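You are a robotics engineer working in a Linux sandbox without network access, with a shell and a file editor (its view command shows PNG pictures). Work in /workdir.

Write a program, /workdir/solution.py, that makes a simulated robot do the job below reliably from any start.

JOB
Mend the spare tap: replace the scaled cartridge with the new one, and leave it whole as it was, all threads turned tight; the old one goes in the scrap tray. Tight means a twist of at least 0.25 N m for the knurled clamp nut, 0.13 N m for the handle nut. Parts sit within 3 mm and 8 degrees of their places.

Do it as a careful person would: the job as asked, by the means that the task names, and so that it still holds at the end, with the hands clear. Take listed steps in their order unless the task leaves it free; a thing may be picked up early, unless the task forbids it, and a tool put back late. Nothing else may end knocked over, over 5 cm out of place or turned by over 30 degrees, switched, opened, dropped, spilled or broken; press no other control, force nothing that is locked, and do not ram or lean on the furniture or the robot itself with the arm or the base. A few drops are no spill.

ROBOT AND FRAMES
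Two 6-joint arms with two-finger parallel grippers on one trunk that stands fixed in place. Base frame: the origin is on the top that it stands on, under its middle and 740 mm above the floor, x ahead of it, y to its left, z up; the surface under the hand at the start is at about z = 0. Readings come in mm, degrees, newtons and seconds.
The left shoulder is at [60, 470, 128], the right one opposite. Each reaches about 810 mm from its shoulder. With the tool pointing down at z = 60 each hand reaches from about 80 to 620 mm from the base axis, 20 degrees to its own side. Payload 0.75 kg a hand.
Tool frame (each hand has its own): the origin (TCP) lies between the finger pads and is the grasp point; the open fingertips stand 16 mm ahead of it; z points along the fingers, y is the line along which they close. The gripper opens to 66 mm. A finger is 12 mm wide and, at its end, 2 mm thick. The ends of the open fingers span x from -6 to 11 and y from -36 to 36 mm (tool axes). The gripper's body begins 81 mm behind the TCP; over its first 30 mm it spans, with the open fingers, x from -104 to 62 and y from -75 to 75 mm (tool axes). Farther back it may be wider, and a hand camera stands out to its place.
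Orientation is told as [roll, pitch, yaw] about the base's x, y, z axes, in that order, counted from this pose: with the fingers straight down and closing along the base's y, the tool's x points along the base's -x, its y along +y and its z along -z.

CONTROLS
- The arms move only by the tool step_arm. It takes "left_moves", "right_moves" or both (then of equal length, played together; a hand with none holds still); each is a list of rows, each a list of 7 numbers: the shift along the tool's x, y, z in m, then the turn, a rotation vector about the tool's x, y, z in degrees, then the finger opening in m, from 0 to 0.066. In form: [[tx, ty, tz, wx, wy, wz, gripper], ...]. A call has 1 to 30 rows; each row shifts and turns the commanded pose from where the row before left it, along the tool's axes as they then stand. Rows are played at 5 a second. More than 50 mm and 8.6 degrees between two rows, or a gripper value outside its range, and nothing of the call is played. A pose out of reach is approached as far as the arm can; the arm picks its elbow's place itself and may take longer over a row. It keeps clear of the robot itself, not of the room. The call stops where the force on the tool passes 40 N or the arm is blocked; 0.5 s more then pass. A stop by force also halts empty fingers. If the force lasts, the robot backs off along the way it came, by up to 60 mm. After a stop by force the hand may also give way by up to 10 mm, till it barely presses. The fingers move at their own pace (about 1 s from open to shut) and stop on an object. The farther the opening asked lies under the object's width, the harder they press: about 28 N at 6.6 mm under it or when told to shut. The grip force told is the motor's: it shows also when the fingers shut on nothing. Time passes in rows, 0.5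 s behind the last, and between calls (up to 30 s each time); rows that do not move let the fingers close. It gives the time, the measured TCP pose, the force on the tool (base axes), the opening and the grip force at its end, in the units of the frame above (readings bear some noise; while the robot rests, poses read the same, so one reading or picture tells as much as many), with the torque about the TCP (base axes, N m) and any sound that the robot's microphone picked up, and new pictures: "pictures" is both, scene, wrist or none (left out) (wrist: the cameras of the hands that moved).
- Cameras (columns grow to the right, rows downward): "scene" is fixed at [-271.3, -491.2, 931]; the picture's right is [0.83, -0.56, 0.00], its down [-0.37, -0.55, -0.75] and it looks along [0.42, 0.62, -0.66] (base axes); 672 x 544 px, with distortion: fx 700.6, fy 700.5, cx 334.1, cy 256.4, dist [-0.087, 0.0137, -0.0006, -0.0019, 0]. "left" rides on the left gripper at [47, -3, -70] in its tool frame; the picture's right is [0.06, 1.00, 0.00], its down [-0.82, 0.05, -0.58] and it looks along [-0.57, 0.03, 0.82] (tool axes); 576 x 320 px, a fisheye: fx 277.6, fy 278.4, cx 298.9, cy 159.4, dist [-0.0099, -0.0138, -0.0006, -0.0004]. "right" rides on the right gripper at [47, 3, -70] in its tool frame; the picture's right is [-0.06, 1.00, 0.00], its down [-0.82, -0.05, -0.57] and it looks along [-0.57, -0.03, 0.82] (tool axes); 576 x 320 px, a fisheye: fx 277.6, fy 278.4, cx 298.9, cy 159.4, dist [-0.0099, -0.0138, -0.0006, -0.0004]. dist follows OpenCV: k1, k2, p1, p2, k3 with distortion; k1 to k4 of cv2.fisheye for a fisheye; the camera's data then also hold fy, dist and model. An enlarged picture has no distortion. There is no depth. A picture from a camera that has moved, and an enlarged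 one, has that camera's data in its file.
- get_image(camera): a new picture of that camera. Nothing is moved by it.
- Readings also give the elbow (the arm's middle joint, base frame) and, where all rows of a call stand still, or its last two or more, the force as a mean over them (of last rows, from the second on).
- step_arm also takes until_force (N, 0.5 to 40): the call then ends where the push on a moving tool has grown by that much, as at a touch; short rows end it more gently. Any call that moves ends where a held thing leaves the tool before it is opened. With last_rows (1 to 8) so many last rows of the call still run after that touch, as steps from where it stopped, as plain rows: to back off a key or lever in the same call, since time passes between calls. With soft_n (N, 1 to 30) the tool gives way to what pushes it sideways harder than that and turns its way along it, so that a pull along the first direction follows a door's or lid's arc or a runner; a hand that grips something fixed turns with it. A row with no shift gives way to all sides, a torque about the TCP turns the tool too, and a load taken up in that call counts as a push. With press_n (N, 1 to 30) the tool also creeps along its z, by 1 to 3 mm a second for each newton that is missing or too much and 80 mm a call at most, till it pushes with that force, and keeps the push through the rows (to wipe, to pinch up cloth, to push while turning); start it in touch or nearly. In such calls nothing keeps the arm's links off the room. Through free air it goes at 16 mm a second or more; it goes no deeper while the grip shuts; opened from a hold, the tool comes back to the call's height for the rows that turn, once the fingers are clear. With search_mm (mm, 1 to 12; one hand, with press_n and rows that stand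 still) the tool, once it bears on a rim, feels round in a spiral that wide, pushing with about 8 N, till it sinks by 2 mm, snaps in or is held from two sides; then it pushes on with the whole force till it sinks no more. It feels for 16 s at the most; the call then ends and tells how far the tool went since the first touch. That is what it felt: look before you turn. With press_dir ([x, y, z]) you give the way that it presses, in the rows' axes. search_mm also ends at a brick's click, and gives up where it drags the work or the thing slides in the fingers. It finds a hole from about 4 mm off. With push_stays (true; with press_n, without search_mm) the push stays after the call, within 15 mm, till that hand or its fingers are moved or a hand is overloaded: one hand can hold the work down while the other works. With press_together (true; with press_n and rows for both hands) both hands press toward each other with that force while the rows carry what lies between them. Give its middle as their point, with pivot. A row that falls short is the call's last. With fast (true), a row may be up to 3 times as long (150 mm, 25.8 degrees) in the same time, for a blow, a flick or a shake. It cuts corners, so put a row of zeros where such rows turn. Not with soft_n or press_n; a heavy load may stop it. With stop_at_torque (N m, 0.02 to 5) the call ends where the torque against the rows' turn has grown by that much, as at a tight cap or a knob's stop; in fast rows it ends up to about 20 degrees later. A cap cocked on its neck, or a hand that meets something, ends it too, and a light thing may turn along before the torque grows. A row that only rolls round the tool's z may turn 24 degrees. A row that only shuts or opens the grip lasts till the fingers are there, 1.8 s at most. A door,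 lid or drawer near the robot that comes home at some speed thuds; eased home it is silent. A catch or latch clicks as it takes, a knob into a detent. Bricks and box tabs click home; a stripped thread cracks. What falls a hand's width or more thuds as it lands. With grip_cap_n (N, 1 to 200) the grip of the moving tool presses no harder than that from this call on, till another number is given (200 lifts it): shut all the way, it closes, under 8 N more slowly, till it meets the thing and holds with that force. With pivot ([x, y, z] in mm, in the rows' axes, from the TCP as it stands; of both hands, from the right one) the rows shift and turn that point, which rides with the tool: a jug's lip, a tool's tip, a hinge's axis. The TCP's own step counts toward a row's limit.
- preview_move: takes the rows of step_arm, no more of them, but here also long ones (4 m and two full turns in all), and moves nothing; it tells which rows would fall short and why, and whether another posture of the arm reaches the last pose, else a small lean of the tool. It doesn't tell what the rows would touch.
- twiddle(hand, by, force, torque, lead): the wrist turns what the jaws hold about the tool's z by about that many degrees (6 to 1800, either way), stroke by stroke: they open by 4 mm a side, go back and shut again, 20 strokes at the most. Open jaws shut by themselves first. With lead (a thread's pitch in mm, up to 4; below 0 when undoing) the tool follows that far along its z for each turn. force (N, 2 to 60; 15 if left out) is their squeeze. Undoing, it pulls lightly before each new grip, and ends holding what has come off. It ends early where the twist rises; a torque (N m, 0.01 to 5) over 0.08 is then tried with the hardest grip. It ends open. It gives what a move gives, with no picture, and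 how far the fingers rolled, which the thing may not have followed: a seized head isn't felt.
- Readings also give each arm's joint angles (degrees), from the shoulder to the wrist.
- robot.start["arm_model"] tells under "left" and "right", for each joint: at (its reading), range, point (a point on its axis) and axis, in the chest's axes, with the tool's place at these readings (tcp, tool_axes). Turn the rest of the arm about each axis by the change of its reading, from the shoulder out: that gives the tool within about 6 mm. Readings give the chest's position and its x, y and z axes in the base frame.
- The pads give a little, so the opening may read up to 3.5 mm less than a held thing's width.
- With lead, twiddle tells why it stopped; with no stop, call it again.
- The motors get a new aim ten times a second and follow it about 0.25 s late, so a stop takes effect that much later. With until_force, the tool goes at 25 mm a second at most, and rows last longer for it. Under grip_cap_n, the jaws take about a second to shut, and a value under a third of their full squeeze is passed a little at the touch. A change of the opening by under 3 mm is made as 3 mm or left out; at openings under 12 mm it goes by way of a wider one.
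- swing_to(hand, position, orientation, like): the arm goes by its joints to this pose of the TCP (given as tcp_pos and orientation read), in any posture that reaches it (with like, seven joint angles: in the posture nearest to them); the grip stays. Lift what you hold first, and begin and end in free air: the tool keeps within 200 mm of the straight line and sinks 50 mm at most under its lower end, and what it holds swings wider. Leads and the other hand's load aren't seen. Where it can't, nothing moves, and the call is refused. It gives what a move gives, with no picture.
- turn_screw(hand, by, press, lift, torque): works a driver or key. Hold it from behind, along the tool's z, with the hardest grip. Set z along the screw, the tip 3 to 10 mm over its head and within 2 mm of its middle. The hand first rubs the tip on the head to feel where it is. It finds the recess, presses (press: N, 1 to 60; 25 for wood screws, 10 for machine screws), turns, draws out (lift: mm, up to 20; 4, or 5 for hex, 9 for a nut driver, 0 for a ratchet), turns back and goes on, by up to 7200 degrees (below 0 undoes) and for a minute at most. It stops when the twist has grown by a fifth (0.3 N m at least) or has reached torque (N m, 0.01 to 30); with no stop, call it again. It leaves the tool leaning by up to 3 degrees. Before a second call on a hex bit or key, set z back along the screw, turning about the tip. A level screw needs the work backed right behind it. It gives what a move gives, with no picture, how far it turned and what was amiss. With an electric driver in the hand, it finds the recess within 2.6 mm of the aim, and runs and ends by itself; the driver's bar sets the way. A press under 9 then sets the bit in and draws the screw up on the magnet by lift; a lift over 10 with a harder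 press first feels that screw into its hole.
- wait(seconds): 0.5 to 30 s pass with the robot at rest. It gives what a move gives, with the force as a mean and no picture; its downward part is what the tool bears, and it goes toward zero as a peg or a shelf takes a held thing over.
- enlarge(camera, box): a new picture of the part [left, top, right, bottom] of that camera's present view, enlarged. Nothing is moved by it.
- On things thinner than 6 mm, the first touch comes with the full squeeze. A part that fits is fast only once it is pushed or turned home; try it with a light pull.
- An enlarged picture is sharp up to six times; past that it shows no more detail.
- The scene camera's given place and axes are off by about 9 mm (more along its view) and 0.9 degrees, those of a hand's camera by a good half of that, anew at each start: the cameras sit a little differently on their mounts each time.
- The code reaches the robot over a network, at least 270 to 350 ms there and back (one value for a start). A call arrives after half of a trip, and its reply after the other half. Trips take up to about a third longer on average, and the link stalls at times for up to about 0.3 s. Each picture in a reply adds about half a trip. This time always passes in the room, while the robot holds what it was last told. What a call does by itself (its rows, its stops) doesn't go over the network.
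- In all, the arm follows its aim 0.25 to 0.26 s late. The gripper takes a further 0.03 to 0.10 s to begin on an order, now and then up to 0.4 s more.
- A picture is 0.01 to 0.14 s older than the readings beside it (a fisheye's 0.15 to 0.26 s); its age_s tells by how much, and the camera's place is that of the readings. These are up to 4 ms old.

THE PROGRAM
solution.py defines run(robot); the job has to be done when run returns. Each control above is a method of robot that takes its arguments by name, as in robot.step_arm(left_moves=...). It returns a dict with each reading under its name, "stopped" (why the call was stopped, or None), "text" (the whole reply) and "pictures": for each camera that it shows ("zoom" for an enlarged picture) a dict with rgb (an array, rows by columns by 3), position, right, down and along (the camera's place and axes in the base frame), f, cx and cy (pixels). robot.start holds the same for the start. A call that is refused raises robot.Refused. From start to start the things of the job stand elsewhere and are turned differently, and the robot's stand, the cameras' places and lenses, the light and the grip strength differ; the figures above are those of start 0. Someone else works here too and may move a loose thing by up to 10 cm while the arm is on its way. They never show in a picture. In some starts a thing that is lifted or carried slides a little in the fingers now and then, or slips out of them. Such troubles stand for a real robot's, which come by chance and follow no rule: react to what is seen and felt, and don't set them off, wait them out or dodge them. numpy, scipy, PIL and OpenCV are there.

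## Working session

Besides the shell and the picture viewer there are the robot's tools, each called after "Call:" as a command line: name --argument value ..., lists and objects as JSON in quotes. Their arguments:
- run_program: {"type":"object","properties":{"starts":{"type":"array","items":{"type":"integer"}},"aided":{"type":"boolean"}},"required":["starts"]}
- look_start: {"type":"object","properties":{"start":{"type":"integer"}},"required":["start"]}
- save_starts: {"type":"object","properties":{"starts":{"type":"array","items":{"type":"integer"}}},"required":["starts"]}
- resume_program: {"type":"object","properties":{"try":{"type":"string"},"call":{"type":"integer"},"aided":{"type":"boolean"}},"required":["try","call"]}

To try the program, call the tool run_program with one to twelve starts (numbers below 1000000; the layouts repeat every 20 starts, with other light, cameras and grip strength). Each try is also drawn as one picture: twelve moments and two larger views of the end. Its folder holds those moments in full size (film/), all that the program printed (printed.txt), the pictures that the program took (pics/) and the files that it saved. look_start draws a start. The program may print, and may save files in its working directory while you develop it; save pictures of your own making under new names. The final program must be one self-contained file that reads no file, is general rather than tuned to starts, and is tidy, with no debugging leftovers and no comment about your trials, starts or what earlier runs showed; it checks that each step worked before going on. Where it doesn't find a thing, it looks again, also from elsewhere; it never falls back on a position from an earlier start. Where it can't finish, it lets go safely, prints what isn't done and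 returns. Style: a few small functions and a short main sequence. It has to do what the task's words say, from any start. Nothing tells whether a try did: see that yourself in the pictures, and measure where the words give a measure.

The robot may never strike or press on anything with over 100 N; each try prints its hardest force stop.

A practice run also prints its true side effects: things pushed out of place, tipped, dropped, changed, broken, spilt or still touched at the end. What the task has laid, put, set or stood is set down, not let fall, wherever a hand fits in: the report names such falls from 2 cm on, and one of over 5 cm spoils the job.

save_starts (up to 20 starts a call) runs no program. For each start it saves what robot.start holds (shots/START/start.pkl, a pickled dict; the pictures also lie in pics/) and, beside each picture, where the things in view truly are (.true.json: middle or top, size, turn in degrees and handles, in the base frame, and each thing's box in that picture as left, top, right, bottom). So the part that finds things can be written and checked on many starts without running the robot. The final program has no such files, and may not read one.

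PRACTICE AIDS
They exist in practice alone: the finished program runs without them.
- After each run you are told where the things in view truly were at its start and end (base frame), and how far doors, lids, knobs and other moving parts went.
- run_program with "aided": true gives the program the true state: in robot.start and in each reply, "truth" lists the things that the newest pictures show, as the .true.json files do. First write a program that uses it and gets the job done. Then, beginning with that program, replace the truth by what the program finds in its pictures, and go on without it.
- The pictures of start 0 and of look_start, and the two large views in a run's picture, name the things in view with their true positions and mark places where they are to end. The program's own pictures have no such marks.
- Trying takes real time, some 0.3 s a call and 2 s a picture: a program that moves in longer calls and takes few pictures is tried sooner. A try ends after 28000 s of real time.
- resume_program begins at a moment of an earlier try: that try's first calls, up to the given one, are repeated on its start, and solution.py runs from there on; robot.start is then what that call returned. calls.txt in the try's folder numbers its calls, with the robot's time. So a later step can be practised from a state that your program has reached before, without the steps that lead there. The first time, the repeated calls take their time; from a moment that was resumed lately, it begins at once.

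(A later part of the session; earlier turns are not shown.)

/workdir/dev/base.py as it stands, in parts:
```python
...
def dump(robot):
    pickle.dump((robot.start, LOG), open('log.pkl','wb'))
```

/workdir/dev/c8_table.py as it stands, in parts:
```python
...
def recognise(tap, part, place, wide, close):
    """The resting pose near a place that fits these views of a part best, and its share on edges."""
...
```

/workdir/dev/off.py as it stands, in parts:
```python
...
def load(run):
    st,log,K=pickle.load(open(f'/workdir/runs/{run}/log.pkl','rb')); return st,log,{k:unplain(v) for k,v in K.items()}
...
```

View /workdir/tmp/a.png

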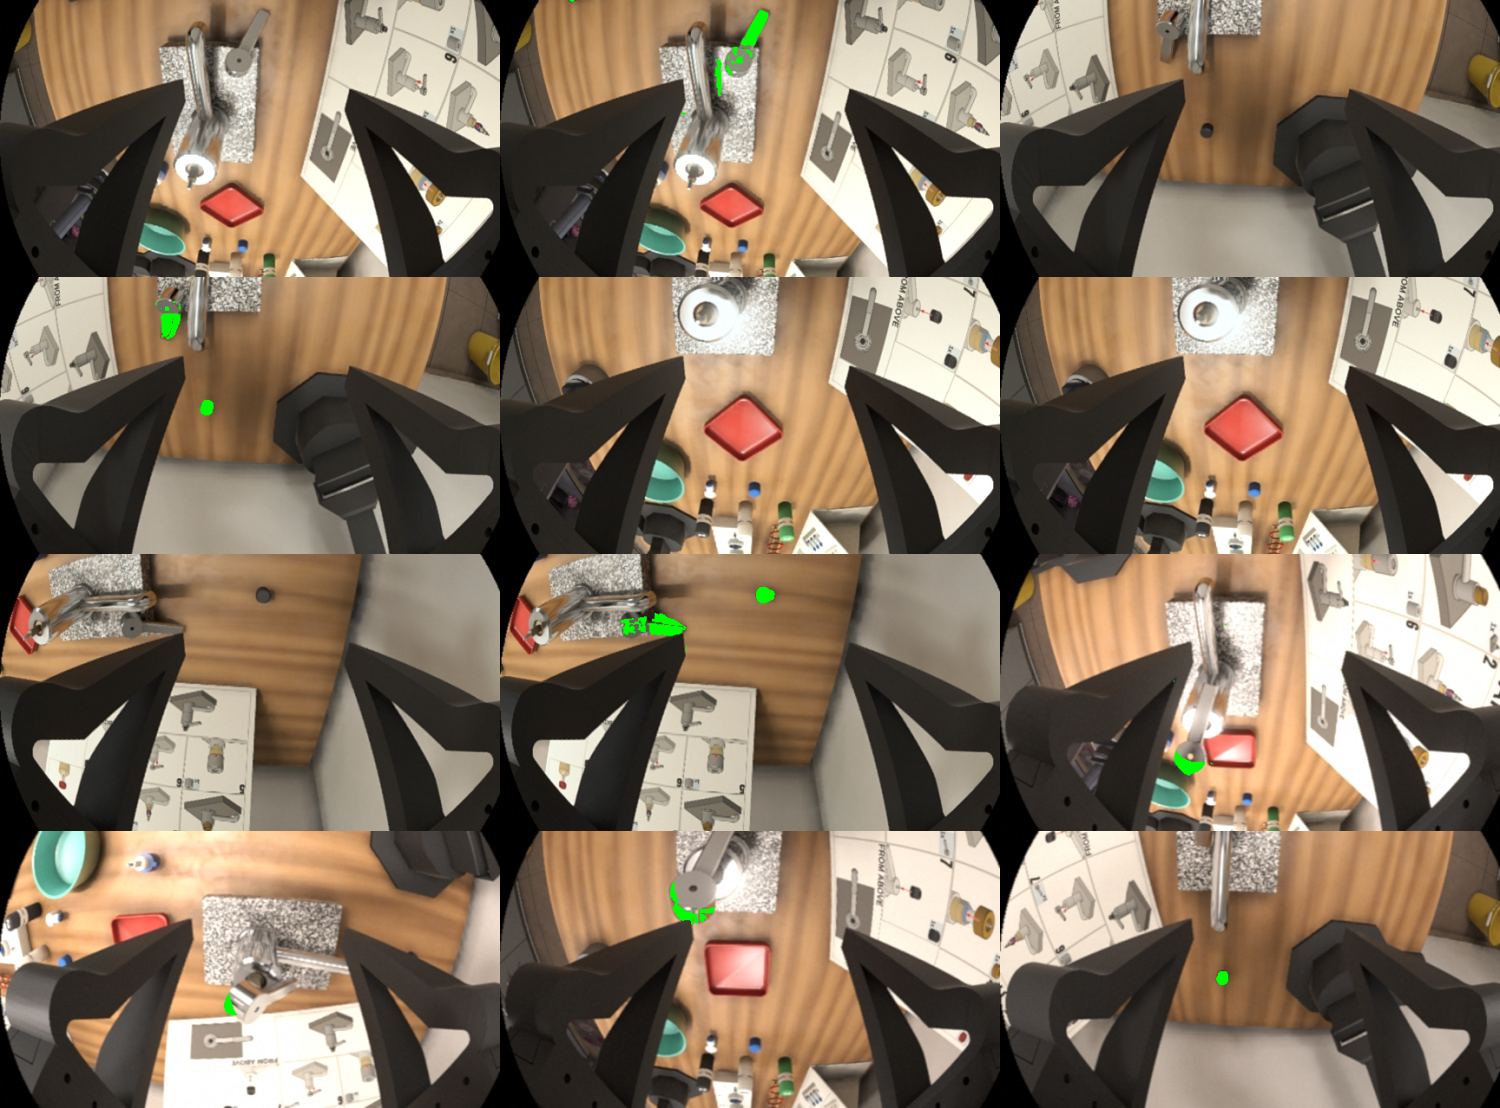

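```bash
cd /workdir
cat tmp/t3.py | head -30; cat > tmp/s10.py <<'E'
exec(open('/workdir/dev/off.py').read())
import json
L=[]
for k in range(20):
    T={}
    for f in glob.glob(f'/workdir/shots/{k}/pics/*.true.json')+glob.glob(f'/workdir/shots/{k}/*.true.json'):
        d=json.load(open(f)); d=d if isinstance(d,list) else d.get('things',d)
        for t in d: T.setdefault(t['name'],[]).append(t)
    tap=np.array(T['handle nut'][0]['centre'][:2]); n=np.array(T['new cartridge'][0]['centre'][:2])-tap
    tr=[t for nm in T for t in T[nm] if 'scrap' in nm][0]; tr=np.array(tr.get('centre',tr.get('top'))[:2])-tap
    lf=[np.array(t['centre'][:2])-tap for t in T.get('leaflet',[]) if t['centre'][1]>-200]
    print(k,tap,'new',n,T['new cartridge'][0]['yaw'],'tray',tr,'leaflet',lf[:1]); L.append((tap,n,T['new cartridge'][0]['yaw'],tr))
pickle.dump(L,open('tmp/layouts.pkl','wb'))
E
python3 tmp/s10.py
```

```text
exec(open('dev/off.py').read())
import json,time
st,log,K=load('032_start3'); a=Arm(Fake(st))
for s in range(20):
    T={t['name']:t for t in json.load(open(f'shots/{s}/pics/000_scene.true.json'))['things']}
    if s==0: print(T['new cartridge'],list(T))
    g=lambda t:np.array(t.get('centre',t.get('middle',t.get('top'))))
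    tap=Tap.__new__(Tap); tap.drift=np.eye(4); tap.on_slab=frame(*g(T['handle nut'])[:2]); tap.tray=frame(*g(T['scrap'])[:2],4); tap.strays=[]
    for p in COVERS: p.pose=tap.pose@frame(*p.spot[:2],rz=p.spot[2])@p.rests[0]
    OLD.pose=tap.tray
    out=[]
    for q in range(0,360,45):
        NEW.pose=frame(*g(T['new cartridge'])[:2],rz=q); t=time.time()
        sides=sum(any(usable(a,tap,NEW,turned(NEW,NEW.grasp,[u]))) for u in (90,0,-90,180,45,-45))
        try:
            pose,grasp,place=way_up(a,tap,NEW,NEW.grasp if sides else None)
            out.append('%d:%s'%(sides,'ok' if place is None else 'L%d/y%d/r%.1f>%s'%(lean(pose@grasp),heading(pose@grasp),room(tap,NEW,pose,grasp),(inv(tap.pose)@place)[:2,3].round().astype(int))))
        except Trouble as e: out.append('FAIL')
    print(s,g(T['new cartridge'])[:2],sorted(set(out))[:5],'%.1fs'%(time.time()-t))
    if s<4: print('   lookouts',[int(norm((a.within_reach(tap.pose@hanging(*l))-tap.pose@hanging(*l))[:2,3])) for l in LOOKOUTS])
0 [270. 203.] new [-201. -134.] -1.0 tray [  17. -216.] leaflet []
1 [270. 153.] new [-160. -129.] -101.0 tray [  73. -235.] leaflet [array([285., -21.])]
2 [320. 203.] new [-184. -166.] -163.0 tray [   7. -249.] leaflet [array([287.,  52.])]
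3 [270. 153.] new [ -46. -166.] -42.0 tray [  91. -215.] leaflet [array([279., 102.])]
4 [270. 153.] new [-116. -130.] -43.0 tray [  29. -231.] leaflet [array([269.,  76.])]
5 [270. 203.] new [-100. -161.] 70.0 tray [  44. -204.] leaflet [array([261.,  80.])]
6 [270. 153.] new [-142. -206.] 131.0 tray [  68. -175.] leaflet [array([275.,   8.])]
7 [320. 153.] new [ -56. -177.] 81.0 tray [ 108. -175.] leaflet [array([275., 128.])]
8 [270. 203.] new [  70. -133.] -11.0 tray [  34. -245.] leaflet [array([291.,   3.])]
9 [320. 203.] new [  -8. -143.] -24.0 tray [  11. -283.] leaflet [array([227.,  92.])]
10 [320. 203.] new [ -92. -119.] -152.0 tray [  47. -202.] leaflet []
11 [320. 153.] new [  -3. -318.] -58.0 tray [  57. -154.] leaflet []
12 [270. 153.] new [-154.  -20.] 31.0 tray [  15. -234.] leaflet [array([251.,   7.])]
13 [270. 153.] new [-105. -154.] 175.0 tray [  22. -264.] leaflet [array([229., -51.])]
14 [270. 203.] new [-122. -169.] 169.0 tray [  15. -195.] leaflet [array([235.,  55.])]
15 [270. 153.] new [ -99. -131.] 54.0 tray [  40. -182.] leaflet [array([280.,  67.])]
16 [270. 203.] new [-135. -113.] 161.0 tray [ -11. -175.] leaflet [array([233., -23.])]
17 [270. 153.] new [ -26. -156.] 26.0 tray [  75. -172.] leaflet []
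18 [270. 153.] new [-169. -107.] 108.0 tray [  53. -191.] leaflet [array([233., 125.])]
19 [270. 153.] new [-170.  -57.] -179.0 tray [   6. -199.] leaflet [array([238., 106.])]
```

```bash
cd /workdir; wc -l dev/c*.py; cat dev/mk.sh
```

```text
  122 dev/c1_geometry.py
  222 dev/c2_arm.py
  156 dev/c3_edges.py
  121 dev/c4_slab.py
   76 dev/c5_parts.py
   96 dev/c6_tap.py
   85 dev/c6a_room.py
  212 dev/c7_hand.py
  218 dev/c8_table.py
   95 dev/c9_job.py
 1403 total
#!/bin/sh
cd /workdir; cat $(ls dev/c[0-9]*_*.py | LC_ALL=C sort) dev/dbg.py dev/tr.py dev/$1.py > solution.py
```

```bash
cd /workdir; cat dev/c1_geometry.py dev/c2_arm.py dev/c3_edges.py
```

```text
import contextlib
import itertools

import cv2
import numpy as np
from numpy.linalg import inv, norm
from scipy.optimize import least_squares
from scipy.spatial.transform import Rotation


class Trouble(Exception):
    """A step did not work."""


# ---------------------------------------------------------------- geometry (mm, degrees)

DOWN = np.diag([-1.0, 1.0, -1.0, 1.0])


def frame(x=0.0, y=0.0, z=0.0, rx=0.0, ry=0.0, rz=0.0):
    """The 4 x 4 pose with this shift and this rotation vector."""
    pose = np.eye(4)
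    pose[:3, :3] = cv2.Rodrigues(np.radians([rx, ry, rz]))[0]
    pose[:3, 3] = x, y, z
    return pose


def raised(pose, height):
    return frame(z=height) @ pose


def numbers(pose):
    """The shift and the rotation vector of a pose."""
    return np.r_[pose[:3, 3], Rotation.from_matrix(pose[:3, :3]).as_rotvec(degrees=True)]


def difference(pose, other):
    """The shift and the rotation vector that lead from the other pose to this one, in the base's axes."""
    return np.r_[pose[:3, 3] - other[:3, 3], numbers(pose @ inv(other))[3:]]


def from_axes(axes, origin):
    pose = np.eye(4)
    pose[:3, :3] = Rotation.from_matrix(np.array(axes, float).T).as_matrix()
    pose[:3, 3] = origin
    return pose


def apply(pose, points):
    return np.asarray(points, float) @ pose[:3, :3].T + pose[:3, 3]


def bearing(vector):
    return np.degrees(np.arctan2(vector[1], vector[0]))


def direction(angle):
    return np.array([np.cos(np.radians(angle)), np.sin(np.radians(angle))])


def heading(pose):
    return wrap(bearing(pose[:2, 1]) - 90)


def lean(pose):
    return np.degrees(np.arccos(min(1.0, abs(pose[2, 2]))))


def wrap(angle, period=360.0):
    return (angle + period / 2) % period - period / 2


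def hanging(x, y, z, yaw=0.0, pitch=0.0):
    """The tool pose with the fingers down, or pitched toward the bearing yaw, which the hand camera faces."""
    return frame(x, y, z, rz=yaw) @ DOWN @ frame(ry=-pitch)


class View:
    """A picture of the hand camera (a fisheye, or an enlargement without distortion) and the camera's pose."""

    def __init__(self, picture, pose=None, joints=None):
        self.rgb, self.lens, self.joints = picture.get("rgb"), picture, joints
        self.pose = from_axes([picture[k] for k in ("right", "down", "along")], picture["position"]) if pose is None else pose
        self.focal = np.array([picture["f"], picture.get("fy", picture["f"])])
        self.centre = np.array([picture["cx"], picture["cy"]])

    def project(self, points, pose=None):
        local = apply(inv(self.pose if pose is None else pose), points)
        flat, depth = local[..., :2], local[..., 2:]
        if "dist" in self.lens:
            off = norm(flat, axis=-1, keepdims=True) + 1e-9
            angle = np.arctan2(off, depth)
            flat = flat / off * angle * np.polyval([*self.lens["dist"][::-1], 1], np.minimum(angle, 1.5) ** 2)
        else:
            flat = flat / np.maximum(depth, 1e-3)
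        return flat * self.focal + self.centre

    def scale(self, place):
        """Pixels per mm at the origin of a pose."""
        return self.focal[0] / norm(place[:3, 3] - self.pose[:3, 3])

    def sights(self, pixels):
        """The directions of pixels in the camera's own axes."""
        flat = ((np.asarray(pixels, float) - self.centre) / self.focal).reshape(-1, 1, 2)
        if "dist" in self.lens:
            flat = cv2.fisheye.undistortPoints(flat, np.eye(3), np.array(self.lens["dist"], float))
        return np.c_[flat[:, 0], np.ones(len(flat))]

    def on_level(self, pixels, z):
        return meet_level(self.pose, self.sights(pixels), z)

    def plan(self, corner, size, z, step):
        """The picture as a plan of the level z; rows run along y."""
        x, y = np.meshgrid(corner[0] + step * np.arange(size[0]), corner[1] + step * np.arange(size[1]))
        pixels = self.project(np.dstack([x, y, np.full(x.shape, float(z))])).astype(np.float32)
        return cv2.remap(self.rgb, pixels[..., 0], pixels[..., 1], cv2.INTER_CUBIC)


def meet_level(camera, sights, z):
    rays = sights @ camera[:3, :3].T
    return camera[:3, 3] + rays * ((z - camera[2, 3]) / rays[:, 2:])



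# ---------------------------------------------------------------- the arm

JOINTS = [0, 1, 3, 4, 5, 6]
SAG = np.array([0, -0.7, -1.1, 0, 0.55, 0])              # aim minus angle, under the arm's own weight
FRICTION = np.array([0.12, 0.36, 0.3, 0.08, 0.1, 0.15])  # how far a joint trails its aim
ELBOW_Y = 508.0                                          # farther out, the elbow would meet the side wall
OPEN = 66.0
TIPS = 16.0


class Arm:
    """The left arm, steered by its true pose: the readings, corrected by joint offsets that are found on the spot."""

    def __init__(self, robot):
        self.robot = robot
        model = robot.start["arm_model"]["left"]
        chest = from_axes(robot.start["chest axes"], robot.start["chest position"])
        self.home = np.array(model["at"])[JOINTS]
        self.limits = np.array(model["range"], float)[JOINTS]
        self.limits[2:5] = np.clip(self.limits[2:5], [[18], [-100], [8]], [[180], [100], [180]])
        self.points = apply(chest, np.array(model["point"])[JOINTS])
        self.axes = np.array(model["axis"])[JOINTS] @ chest[:3, :3].T
        self.axes /= norm(self.axes, axis=1, keepdims=True)
        self.tool = chest @ from_axes(model["tool_axes"], model["tcp"])
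        self.shoulder = self.points[0, :2]
        self.offsets = np.zeros(6)
        self.opening = OPEN
        self.note(robot.start)
        self.aim = self.joints + SAG
        self.anchor()
        self.lens = {key: value for key, value in robot.start["pictures"]["left"].items() if key != "rgb"}
        self.mount = inv(self.pose) @ View(self.lens).pose

    def forward(self, joints):
        """The tool pose at these joint angles, its change per degree of each, and the elbow's place."""
        chain, points, axes = np.eye(4), [], []
        for point, axis, angle in zip(self.points, self.axes, joints - self.home):
            points.append(apply(chain, point))
            axes.append(chain[:3, :3] @ axis)
            turn = frame(0, 0, 0, *axis * angle)
            turn[:3, 3] = point - turn[:3, :3] @ point
            chain = chain @ turn
        pose = chain @ self.tool
        return pose, np.c_[np.radians(np.cross(axes, pose[:3, 3] - points)), axes].T, points[2]

    def inverse(self, goal, joints):
        for _ in range(40):
            pose, slopes, _ = self.forward(joints)
            miss = difference(goal, pose)
            if norm(miss) < 0.005:
                return joints
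            step = np.linalg.lstsq(slopes, miss, rcond=1e-4)[0]
            joints = joints + step / max(1.0, abs(step).max() / 25)
        raise Trouble("a pose is out of reach")

    def solve(self, goal, margin=0.0):
        """The joint readings at which the tool truly has this pose, so many degrees inside their limits."""
        waist = -self.outward(goal)
        joints = self.inverse(goal, np.array([waist, 0, 100, 0, 80, waist + heading(goal)])) - self.offsets
        joints[5] = wrap(joints[5])
        if (joints != joints.clip(*(self.limits + [margin, -margin]).T)).any() or self.forward(joints)[2][1] + 1.5 * margin > ELBOW_Y:
            raise Trouble("a pose is out of reach")
        return joints

    def reaches(self, goal):
        try:
            self.solve(goal, margin=4.0)
        except Trouble:
            return False
        return True

    def outward(self, pose):
        """The bearing of a place from the shoulder."""
        return bearing(pose[:2, 3] - self.shoulder)

    def note(self, reply):
        read = frame(*reply["left_tcp_pos"])
        read[:3, :3] = Rotation.from_euler("xyz", reply["left_orientation"], degrees=True).as_matrix()
        self.joints = self.inverse(read @ DOWN, np.array(reply["left_joint angles"], float)[JOINTS])
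        self.width = float(reply["left_grip_width"])
        self.force, self.moment = np.array(reply["left_contact_force"]), np.array(reply["left_moment"])
        self.reply = reply

    def pose_at(self, joints):
        return self.forward(joints + self.offsets)[0]

    @property
    def pose(self):
        return self.pose_at(self.joints)

    @property
    def planned(self):
        return self.pose_at(self.plan)

    def anchor(self):
        """Plans the next way from where the arm has truly got to."""
        self.plan = self.joints
        self.aim = self.joints + SAG + np.clip(self.aim - self.joints - SAG, -FRICTION, FRICTION)

    def send(self, rows, rest):
        """Plays rows, and some more that stand still."""
        rows = rows + [[0, 0, 0, 0, 0, 0, self.opening / 1000]] * rest
        for first in range(0, len(rows), 30):
            self.note(self.robot.step_arm(left_moves=rows[first:first + 30]))
            if self.reply["stopped"]:
                self.aim = self.joints + SAG
                self.anchor()
                raise Trouble(f"the arm was stopped ({self.reply['stopped']})")

    def play(self, aims, rest=1):
        """Runs through these joint aims, a row for each."""
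        rows = []
        for aim in aims:
            step = numbers(inv(self.forward(self.aim)[0]) @ self.forward(aim)[0])
            rows.append([*(step[:3] / 1000).tolist(), *step[3:].tolist(), self.opening / 1000])
            self.aim = aim
        self.send(rows, rest)

    def line(self, goal, pace):
        """Joint angles along the way to a pose, about pace mm apart; it bends round the shoulder, to keep the elbow in."""
        start, turn = self.planned, self.solve(goal) - self.plan
        ends = np.array([[norm(pose[:2, 3] - self.shoulder), self.outward(pose), pose[2, 3]] for pose in (start, goal)])
        swing = abs(turn[5] - turn[0]) + abs(turn[3]) + abs(turn[1] + turn[2] + turn[4])
        count = int(max(norm(goal[:3, 3] - start[:3, 3]) / pace, swing / 6.5)) + 1
        way = []
        for share in np.arange(1, count + 1) / count:
            joints = self.plan + share * turn + self.offsets
            pose = self.forward(joints)[0]
            radius, angle, z = ends[0] + share * (ends[1] - ends[0])
            pose[:3, 3] = *self.shoulder + radius * direction(angle), z
            way.append(self.inverse(pose, joints) - self.offsets)
        return way

    def glide(self, goal, pace=30.0, rest=1):
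        """Carries the plan on to a pose, with each joint's aim led by its friction."""
        lead, last, aims = self.aim - self.plan - SAG, self.plan, []
        for self.plan in self.line(goal, pace):
            moving = abs(self.plan - last) > 0.04
            lead = np.where(moving, FRICTION * np.sign(self.plan - last), lead)
            last = np.where(moving, self.plan, last)
            aims.append(self.plan + SAG + lead)
        self.play(aims, rest)

    def move(self, goal, pace=30.0, rest=1):
        """Goes to a pose through free air."""
        self.anchor()
        self.glide(goal, pace, rest)

    def travel(self, goal, height, pace=30.0):
        """Goes up to a height, across, and down to a pose."""
        way = difference(goal, self.pose)
        if norm(way[:2]) > 15 or norm(way[3:]) > 20:
            if self.pose[2, 3] < height - 5:
                self.move(self.within_reach(frame(z=height - self.pose[2, 3]) @ self.pose), pace / 2)
            if goal[2, 3] < height - 5:
                self.move(self.within_reach(frame(z=height - goal[2, 3]) @ goal), pace)
        self.move(goal, pace, rest=2)

    def within_reach(self, pose):
        """The pose, shifted toward the shoulder or away from it as far as it takes."""
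        for shift in sorted(range(-200, 130, 10), key=abs):
            shifted = frame(*shift * direction(self.outward(pose))) @ pose
            if self.reaches(shifted):
                return shifted
        raise Trouble("a pose is out of reach")

    def settle(self, goal, point, within=0.35, pace=12.0):
        """Goes to a pose, then shakes the sticking wrist loose till a point of the tool stands right over its goal."""
        self.move(goal, pace)
        for attempt in range(30):
            miss = difference(self.pose @ point, goal @ point)
            if abs(miss[2]) > 1.0 + attempt / 30 or norm(miss[:2]) > 2.5 or norm(miss[3:5]) > 0.7 or abs(miss[5]) > 0.8:
                self.move(goal, pace)
            elif norm(miss[:2]) > within * (1 + attempt / 20):
                self.kick(-miss[:2], point, 0.6)
            else:
                break
        self.anchor()

    def kick(self, shift, point, share=1.0):
        """Shifts a point of the tool sideways by the two wrist joints, with a jerk that breaks their friction."""
        here = self.pose @ point
        slopes = np.array([difference(self.pose_at(self.joints + step) @ point, here)[:2] for step in np.eye(6)[3:5]]).T
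        step = np.r_[0, 0, 0, np.linalg.solve(slopes, shift), 0]
        step[abs(step) < 0.06] = 0
        self.plan = self.plan + share * step
        self.play([self.aim + share * step + 0.4 * np.sign(step), self.aim + share * step], rest=0)

    def stir(self, radius):
        """Circles and twists the aim a little, so that a part which bears on a rim slips in."""
        centre, angles = self.forward(self.aim)[0], np.arange(45, 721, 45)
        self.play([self.inverse(frame(*radius * np.sin(np.radians(angle / 4)) * direction(angle)) @ centre
                                @ frame(rz=5 * np.sin(np.radians(angle / 2))), self.aim) for angle in angles])

    def roll(self, angle, rise=0.0):
        """Turns the last joint alone, anticlockwise from above, while the tool follows a thread."""
        count = int(abs(angle) / 20) + 1
        row = [0, 0, -rise / count / 1000, 0, 0, -angle / count, self.opening / 1000]
        change = np.linalg.solve(self.forward(self.joints)[1], [0, 0, rise, 0, 0, 0]) + [0, 0, 0, 0, 0, angle]
        self.plan, self.aim = self.plan + change, self.aim + change
        self.send([row] * count, rest=4)

    def grip(self, opening):
        self.opening = float(np.clip(opening, 0, OPEN))
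        self.send([], rest=2)

    def look(self):
        picture = self.robot.get_image(camera="left")["pictures"]["left"]
        return View(picture, self.pose @ self.mount, self.joints)

    def zoom(self, box):
        picture = self.robot.enlarge(camera="left", box=[int(round(edge)) for edge in box])["pictures"]["zoom"]
        return View(picture, self.pose @ self.mount, self.joints)

    def zoom_on(self, points, margin=14):
        """An enlarged picture of these points."""
        pixels = View(self.lens, self.pose @ self.mount).project(points.reshape(-1, 3))
        half = np.clip(np.ptp(pixels, axis=0).max() / 2 + margin, 48, 159)
        middle = np.clip((pixels.min(axis=0) + pixels.max(axis=0)) / 2, half, [576 - half, 320 - half])
        return self.zoom([*middle - half, *middle + half])

# ---------------------------------------------------------------- fitting outlines to pictures

def polyline(corners, spacing=0.7):
    """Short pieces (first point, second point) along a chain of corners."""
    pieces = []
    for a, b in zip(np.array(corners, float)[:-1], np.array(corners, float)[1:]):
        count = int(norm(b - a) / spacing) + 1
        points = a + (b - a) * (np.arange(count)[:, None] + 0.5) / count
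        pieces.append(np.stack([points, points + (b - a) / norm(b - a) * 0.05], axis=1))
    return np.concatenate(pieces)


def circle(radius, z):
    angles = np.linspace(0, 2 * np.pi, int(5 * radius) + 10, endpoint=False)[:, None] + [0, 0.002]
    return np.dstack([radius * np.cos(angles), radius * np.sin(angles), np.full(angles.shape, float(z))])


def sample(image, pixels):
    pixels = pixels.astype(np.float32)
    return cv2.remap(image, pixels[..., 0], pixels[..., 1], cv2.INTER_LINEAR, borderMode=cv2.BORDER_REPLICATE)


def across(view, pieces):
    """Where pieces of an outline lie in a picture, their normals there, and which of them are in it."""
    ends = view.project(pieces)
    pixels, along = ends[..., 0, :], ends[..., 1, :] - ends[..., 0, :]
    normals = along[..., ::-1] * [1, -1] / (norm(along, axis=-1, keepdims=True) + 1e-9)
    return pixels, normals, ((pixels > 3) & (pixels < np.array(view.rgb.shape[1::-1]) - 4)).all(axis=-1)


def tones(view):
    if not hasattr(view, "tones"):
        view.tones = cv2.GaussianBlur(np.log(view.rgb.astype(np.float32) + 12), (0, 0), 1.0)
    return view.tones


def nearest_edges(view, pieces, reach):
    """For each piece, the strongest edge within reach pixels: its place, its normal and a weight from 0 to 1."""
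    pixels, normals, inside = across(view, pieces)
    steps = np.arange(-reach - 1, reach + 1.1, 0.5)
    line = pixels[:, None] + steps[:, None] * normals[:, None]
    side = normals[:, None, ::-1] * [1, -1]
    profile = sum(sample(tones(view), line + shift * side) for shift in (-1.5, 0, 1.5)) / 3
    slope = norm(profile[:, 2:] - profile[:, :-2], axis=2)
    left, mid, right = slope[:, :-2], slope[:, 1:-1], slope[:, 2:]
    peak = (mid >= left) & (mid > right)
    best = (np.minimum(mid, 0.15) * peak * np.exp(-0.5 * (steps[2:-2] / (0.7 * reach)) ** 2)).argmax(axis=1)
    left, mid, right, peak = (a[np.arange(len(best)), best] for a in (left, mid, right, peak))
    shift = steps[2:-2][best] + np.clip(0.25 * (right - left) / (2 * mid - left - right + 1e-9), -0.5, 0.5)
    return pixels + shift[:, None] * normals, normals, inside * peak * np.clip((mid - 0.012) / 0.05, 0, 1)


def fit_edges(views, outlines, about, guess, spread):
    """Moves each view's outline, given in the frame about, onto edges; gives the six numbers and the share on edges."""
    guess = found = np.array(guess, float)
    prior = np.diag(np.array(spread, float) ** -2)

    def misses(values):
        return np.concatenate([((view.project(apply(about @ frame(*values), outline[:, 0])) - pixels) * normals).sum(axis=1)
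                               for view, outline, (pixels, normals, _) in zip(views, outlines, edges)])
    scale = views[0].scale(about)
    close = max(1.2, 0.25 * scale)
    for reach in np.geomspace(np.clip(1.6 * scale, 3, 14), 2 * close, 4).round():
        edges = [nearest_edges(view, apply(about @ frame(*found), outline), reach) for view, outline in zip(views, outlines)]
        weights = np.concatenate([edge[2] for edge in edges])
        for _ in range(4):
            miss = misses(found)
            slopes = np.array([(misses(found + step) - miss) / 0.02 for step in 0.02 * np.eye(6)]).T
            trust = weights / (1 + (miss / (0.3 * reach)) ** 2) ** 2 / 8
            found = found - np.linalg.solve(slopes.T @ (trust[:, None] * slopes) + prior,
                                            slopes.T @ (trust * miss) + prior @ (found - guess))
    return found, np.mean(weights * (abs(misses(found)) < close))


def best_guesses(views, outlines, about, spans, count):
    """Tries a grid of six numbers within spans; gives the few, well apart, whose outlines run best along edges."""
    step = max(1.0, 2.2 / views[0].scale(about))
    steps = step * np.r_[1, 1, 1, [np.degrees(1 / norm(outlines[0], axis=2).max())] * 3]
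    ranges = [np.arange(-(span // size), span // size + 1) * size for span, size in zip(spans, steps)]
    grid = np.stack(np.meshgrid(*ranges), axis=-1).reshape(-1, 6)
    scores = np.zeros(len(grid))
    for view, outline in zip(views, outlines):
        gx, gy = cv2.Sobel(tones(view), -1, 1, 0) / 8, cv2.Sobel(tones(view), -1, 0, 1) / 8
        xx, yy, xy = (gx * gx).sum(axis=2), (gy * gy).sum(axis=2), (gx * gy).sum(axis=2)
        field = np.dstack([xx - yy, 2 * xy]) / (xx + yy + 0.015 ** 2)[..., None]
        field = cv2.GaussianBlur(field, (0, 0), 0.3 * step * view.scale(about))
        outline = outline[::len(outline) // 120 + 1]
        for chunk in np.array_split(np.arange(len(grid)), len(grid) // 2000 + 1):
            turns = Rotation.from_rotvec(grid[chunk, 3:], degrees=True).as_matrix()
            pieces = np.einsum("gij,pej->gpei", turns, outline) + grid[chunk, None, None, :3]
            pixels, normals, inside = across(view, apply(about, pieces))
            along = sample(field, pixels) * np.dstack([normals[..., 0] ** 2 - normals[..., 1] ** 2, 2 * normals.prod(axis=2)])
            scores[chunk] += (along.sum(axis=2) * inside).mean(axis=1)
    best = []
    while len(best) < count and scores.max() > -np.inf:
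        best.append(grid[scores.argmax()])
        scores[(abs(grid - best[-1]) < 2.5 * steps).all(axis=1)] = -np.inf
    return best


def fit_outline(views, outline, guess, about, spans, spread, count=4):
    """The pose near guess at which outline(eye) fits the views best, and its share on edges.

    The search reaches as far as spans along and round the axes of the frame about; spread tells how free each is.
    """
    outlines = [apply(inv(about) @ guess, outline(apply(inv(guess), view.pose[:3, 3]))) for view in views]
    starts = [np.zeros(6)] + (best_guesses(views, outlines, about, spans, count) if any(spans) else [])
    fits = [fit_edges(views, outlines, about, start, spread) for start in starts]
    found, share = max(fits, key=lambda fit: fit[1] + 0.03 * (fit is fits[0]))
    return about @ frame(*found) @ inv(about) @ guess, share


class Shape:
    """A turned shape: barrels (radius, foot, top), further rims (radius, z), and the lines of a key that points to +y."""

    def __init__(self, barrels, rims, key=()):
        self.barrels, self.rims, self.key = barrels, rims, key
        self.radius, self.height = barrels[0][0], max(z for _, z in rims)

    def seen(self, pieces, eye):
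        """The pieces that no barrel hides from the point eye."""
        points, rays = pieces[:, 0].T, (eye - pieces[:, 0]).T + 1e-9
        nearest = -(points[:2] * rays[:2]).sum(axis=0) / (rays[:2] ** 2).sum(axis=0)
        hidden = np.zeros(len(pieces), bool)
        for radius, foot, top in self.barrels:
            enters, leaves = np.sort(([[foot + 0.2], [top - 0.2]] - points[2]) / rays[2], axis=0).clip(0, 1)
            hidden |= (enters < leaves) & (norm(points[:2] + nearest.clip(enters, leaves) * rays[:2], axis=0) < radius - 0.15)
        return pieces[~hidden]

    def round(self, eye):
        """The round part of the outline, as seen from the point eye."""
        pieces = [circle(*rim) for rim in self.rims]
        for radius, foot, top in self.barrels:
            pieces += [circle(radius, foot), circle(radius, top)]
            if norm(eye[:2]) > 1.5 * radius:
                for side in (-1, 1):
                    x, y = radius * direction(bearing(eye) + side * np.degrees(np.arccos(radius / norm(eye[:2]))))
                    pieces.append(polyline([(x, y, foot), (x, y, top)], 1.3))
        return self.seen(np.concatenate(pieces), eye)

    def keyed(self, _):
        return np.concatenate([polyline(chain) for chain in self.key])

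    def whole(self, eye):
        return np.concatenate([self.round(eye), self.seen(self.keyed(eye), eye)]) if self.key else self.round(eye)

    def fit(self, views, guess, about, spans, spread):
        """Fits the body first, then turns the key into place; gives the pose and the share on edges."""
        body = self.round if spans[5] > 20 else self.whole
        pose, share = fit_outline(views, body, guess, about, [*spans[:5], 0], [*spread[:5], 0.01])
        if self.key and spans[5]:
            axis = pose @ frame(z=self.barrels[0][2])
            pose, _ = fit_outline(views, self.keyed, pose, axis, [0] * 5 + [spans[5]], [0.01] * 5 + [10])
            pose, share = fit_outline(views, self.whole, pose, pose @ inv(guess) @ about, [0] * 6, spread)
        return pose, share
```

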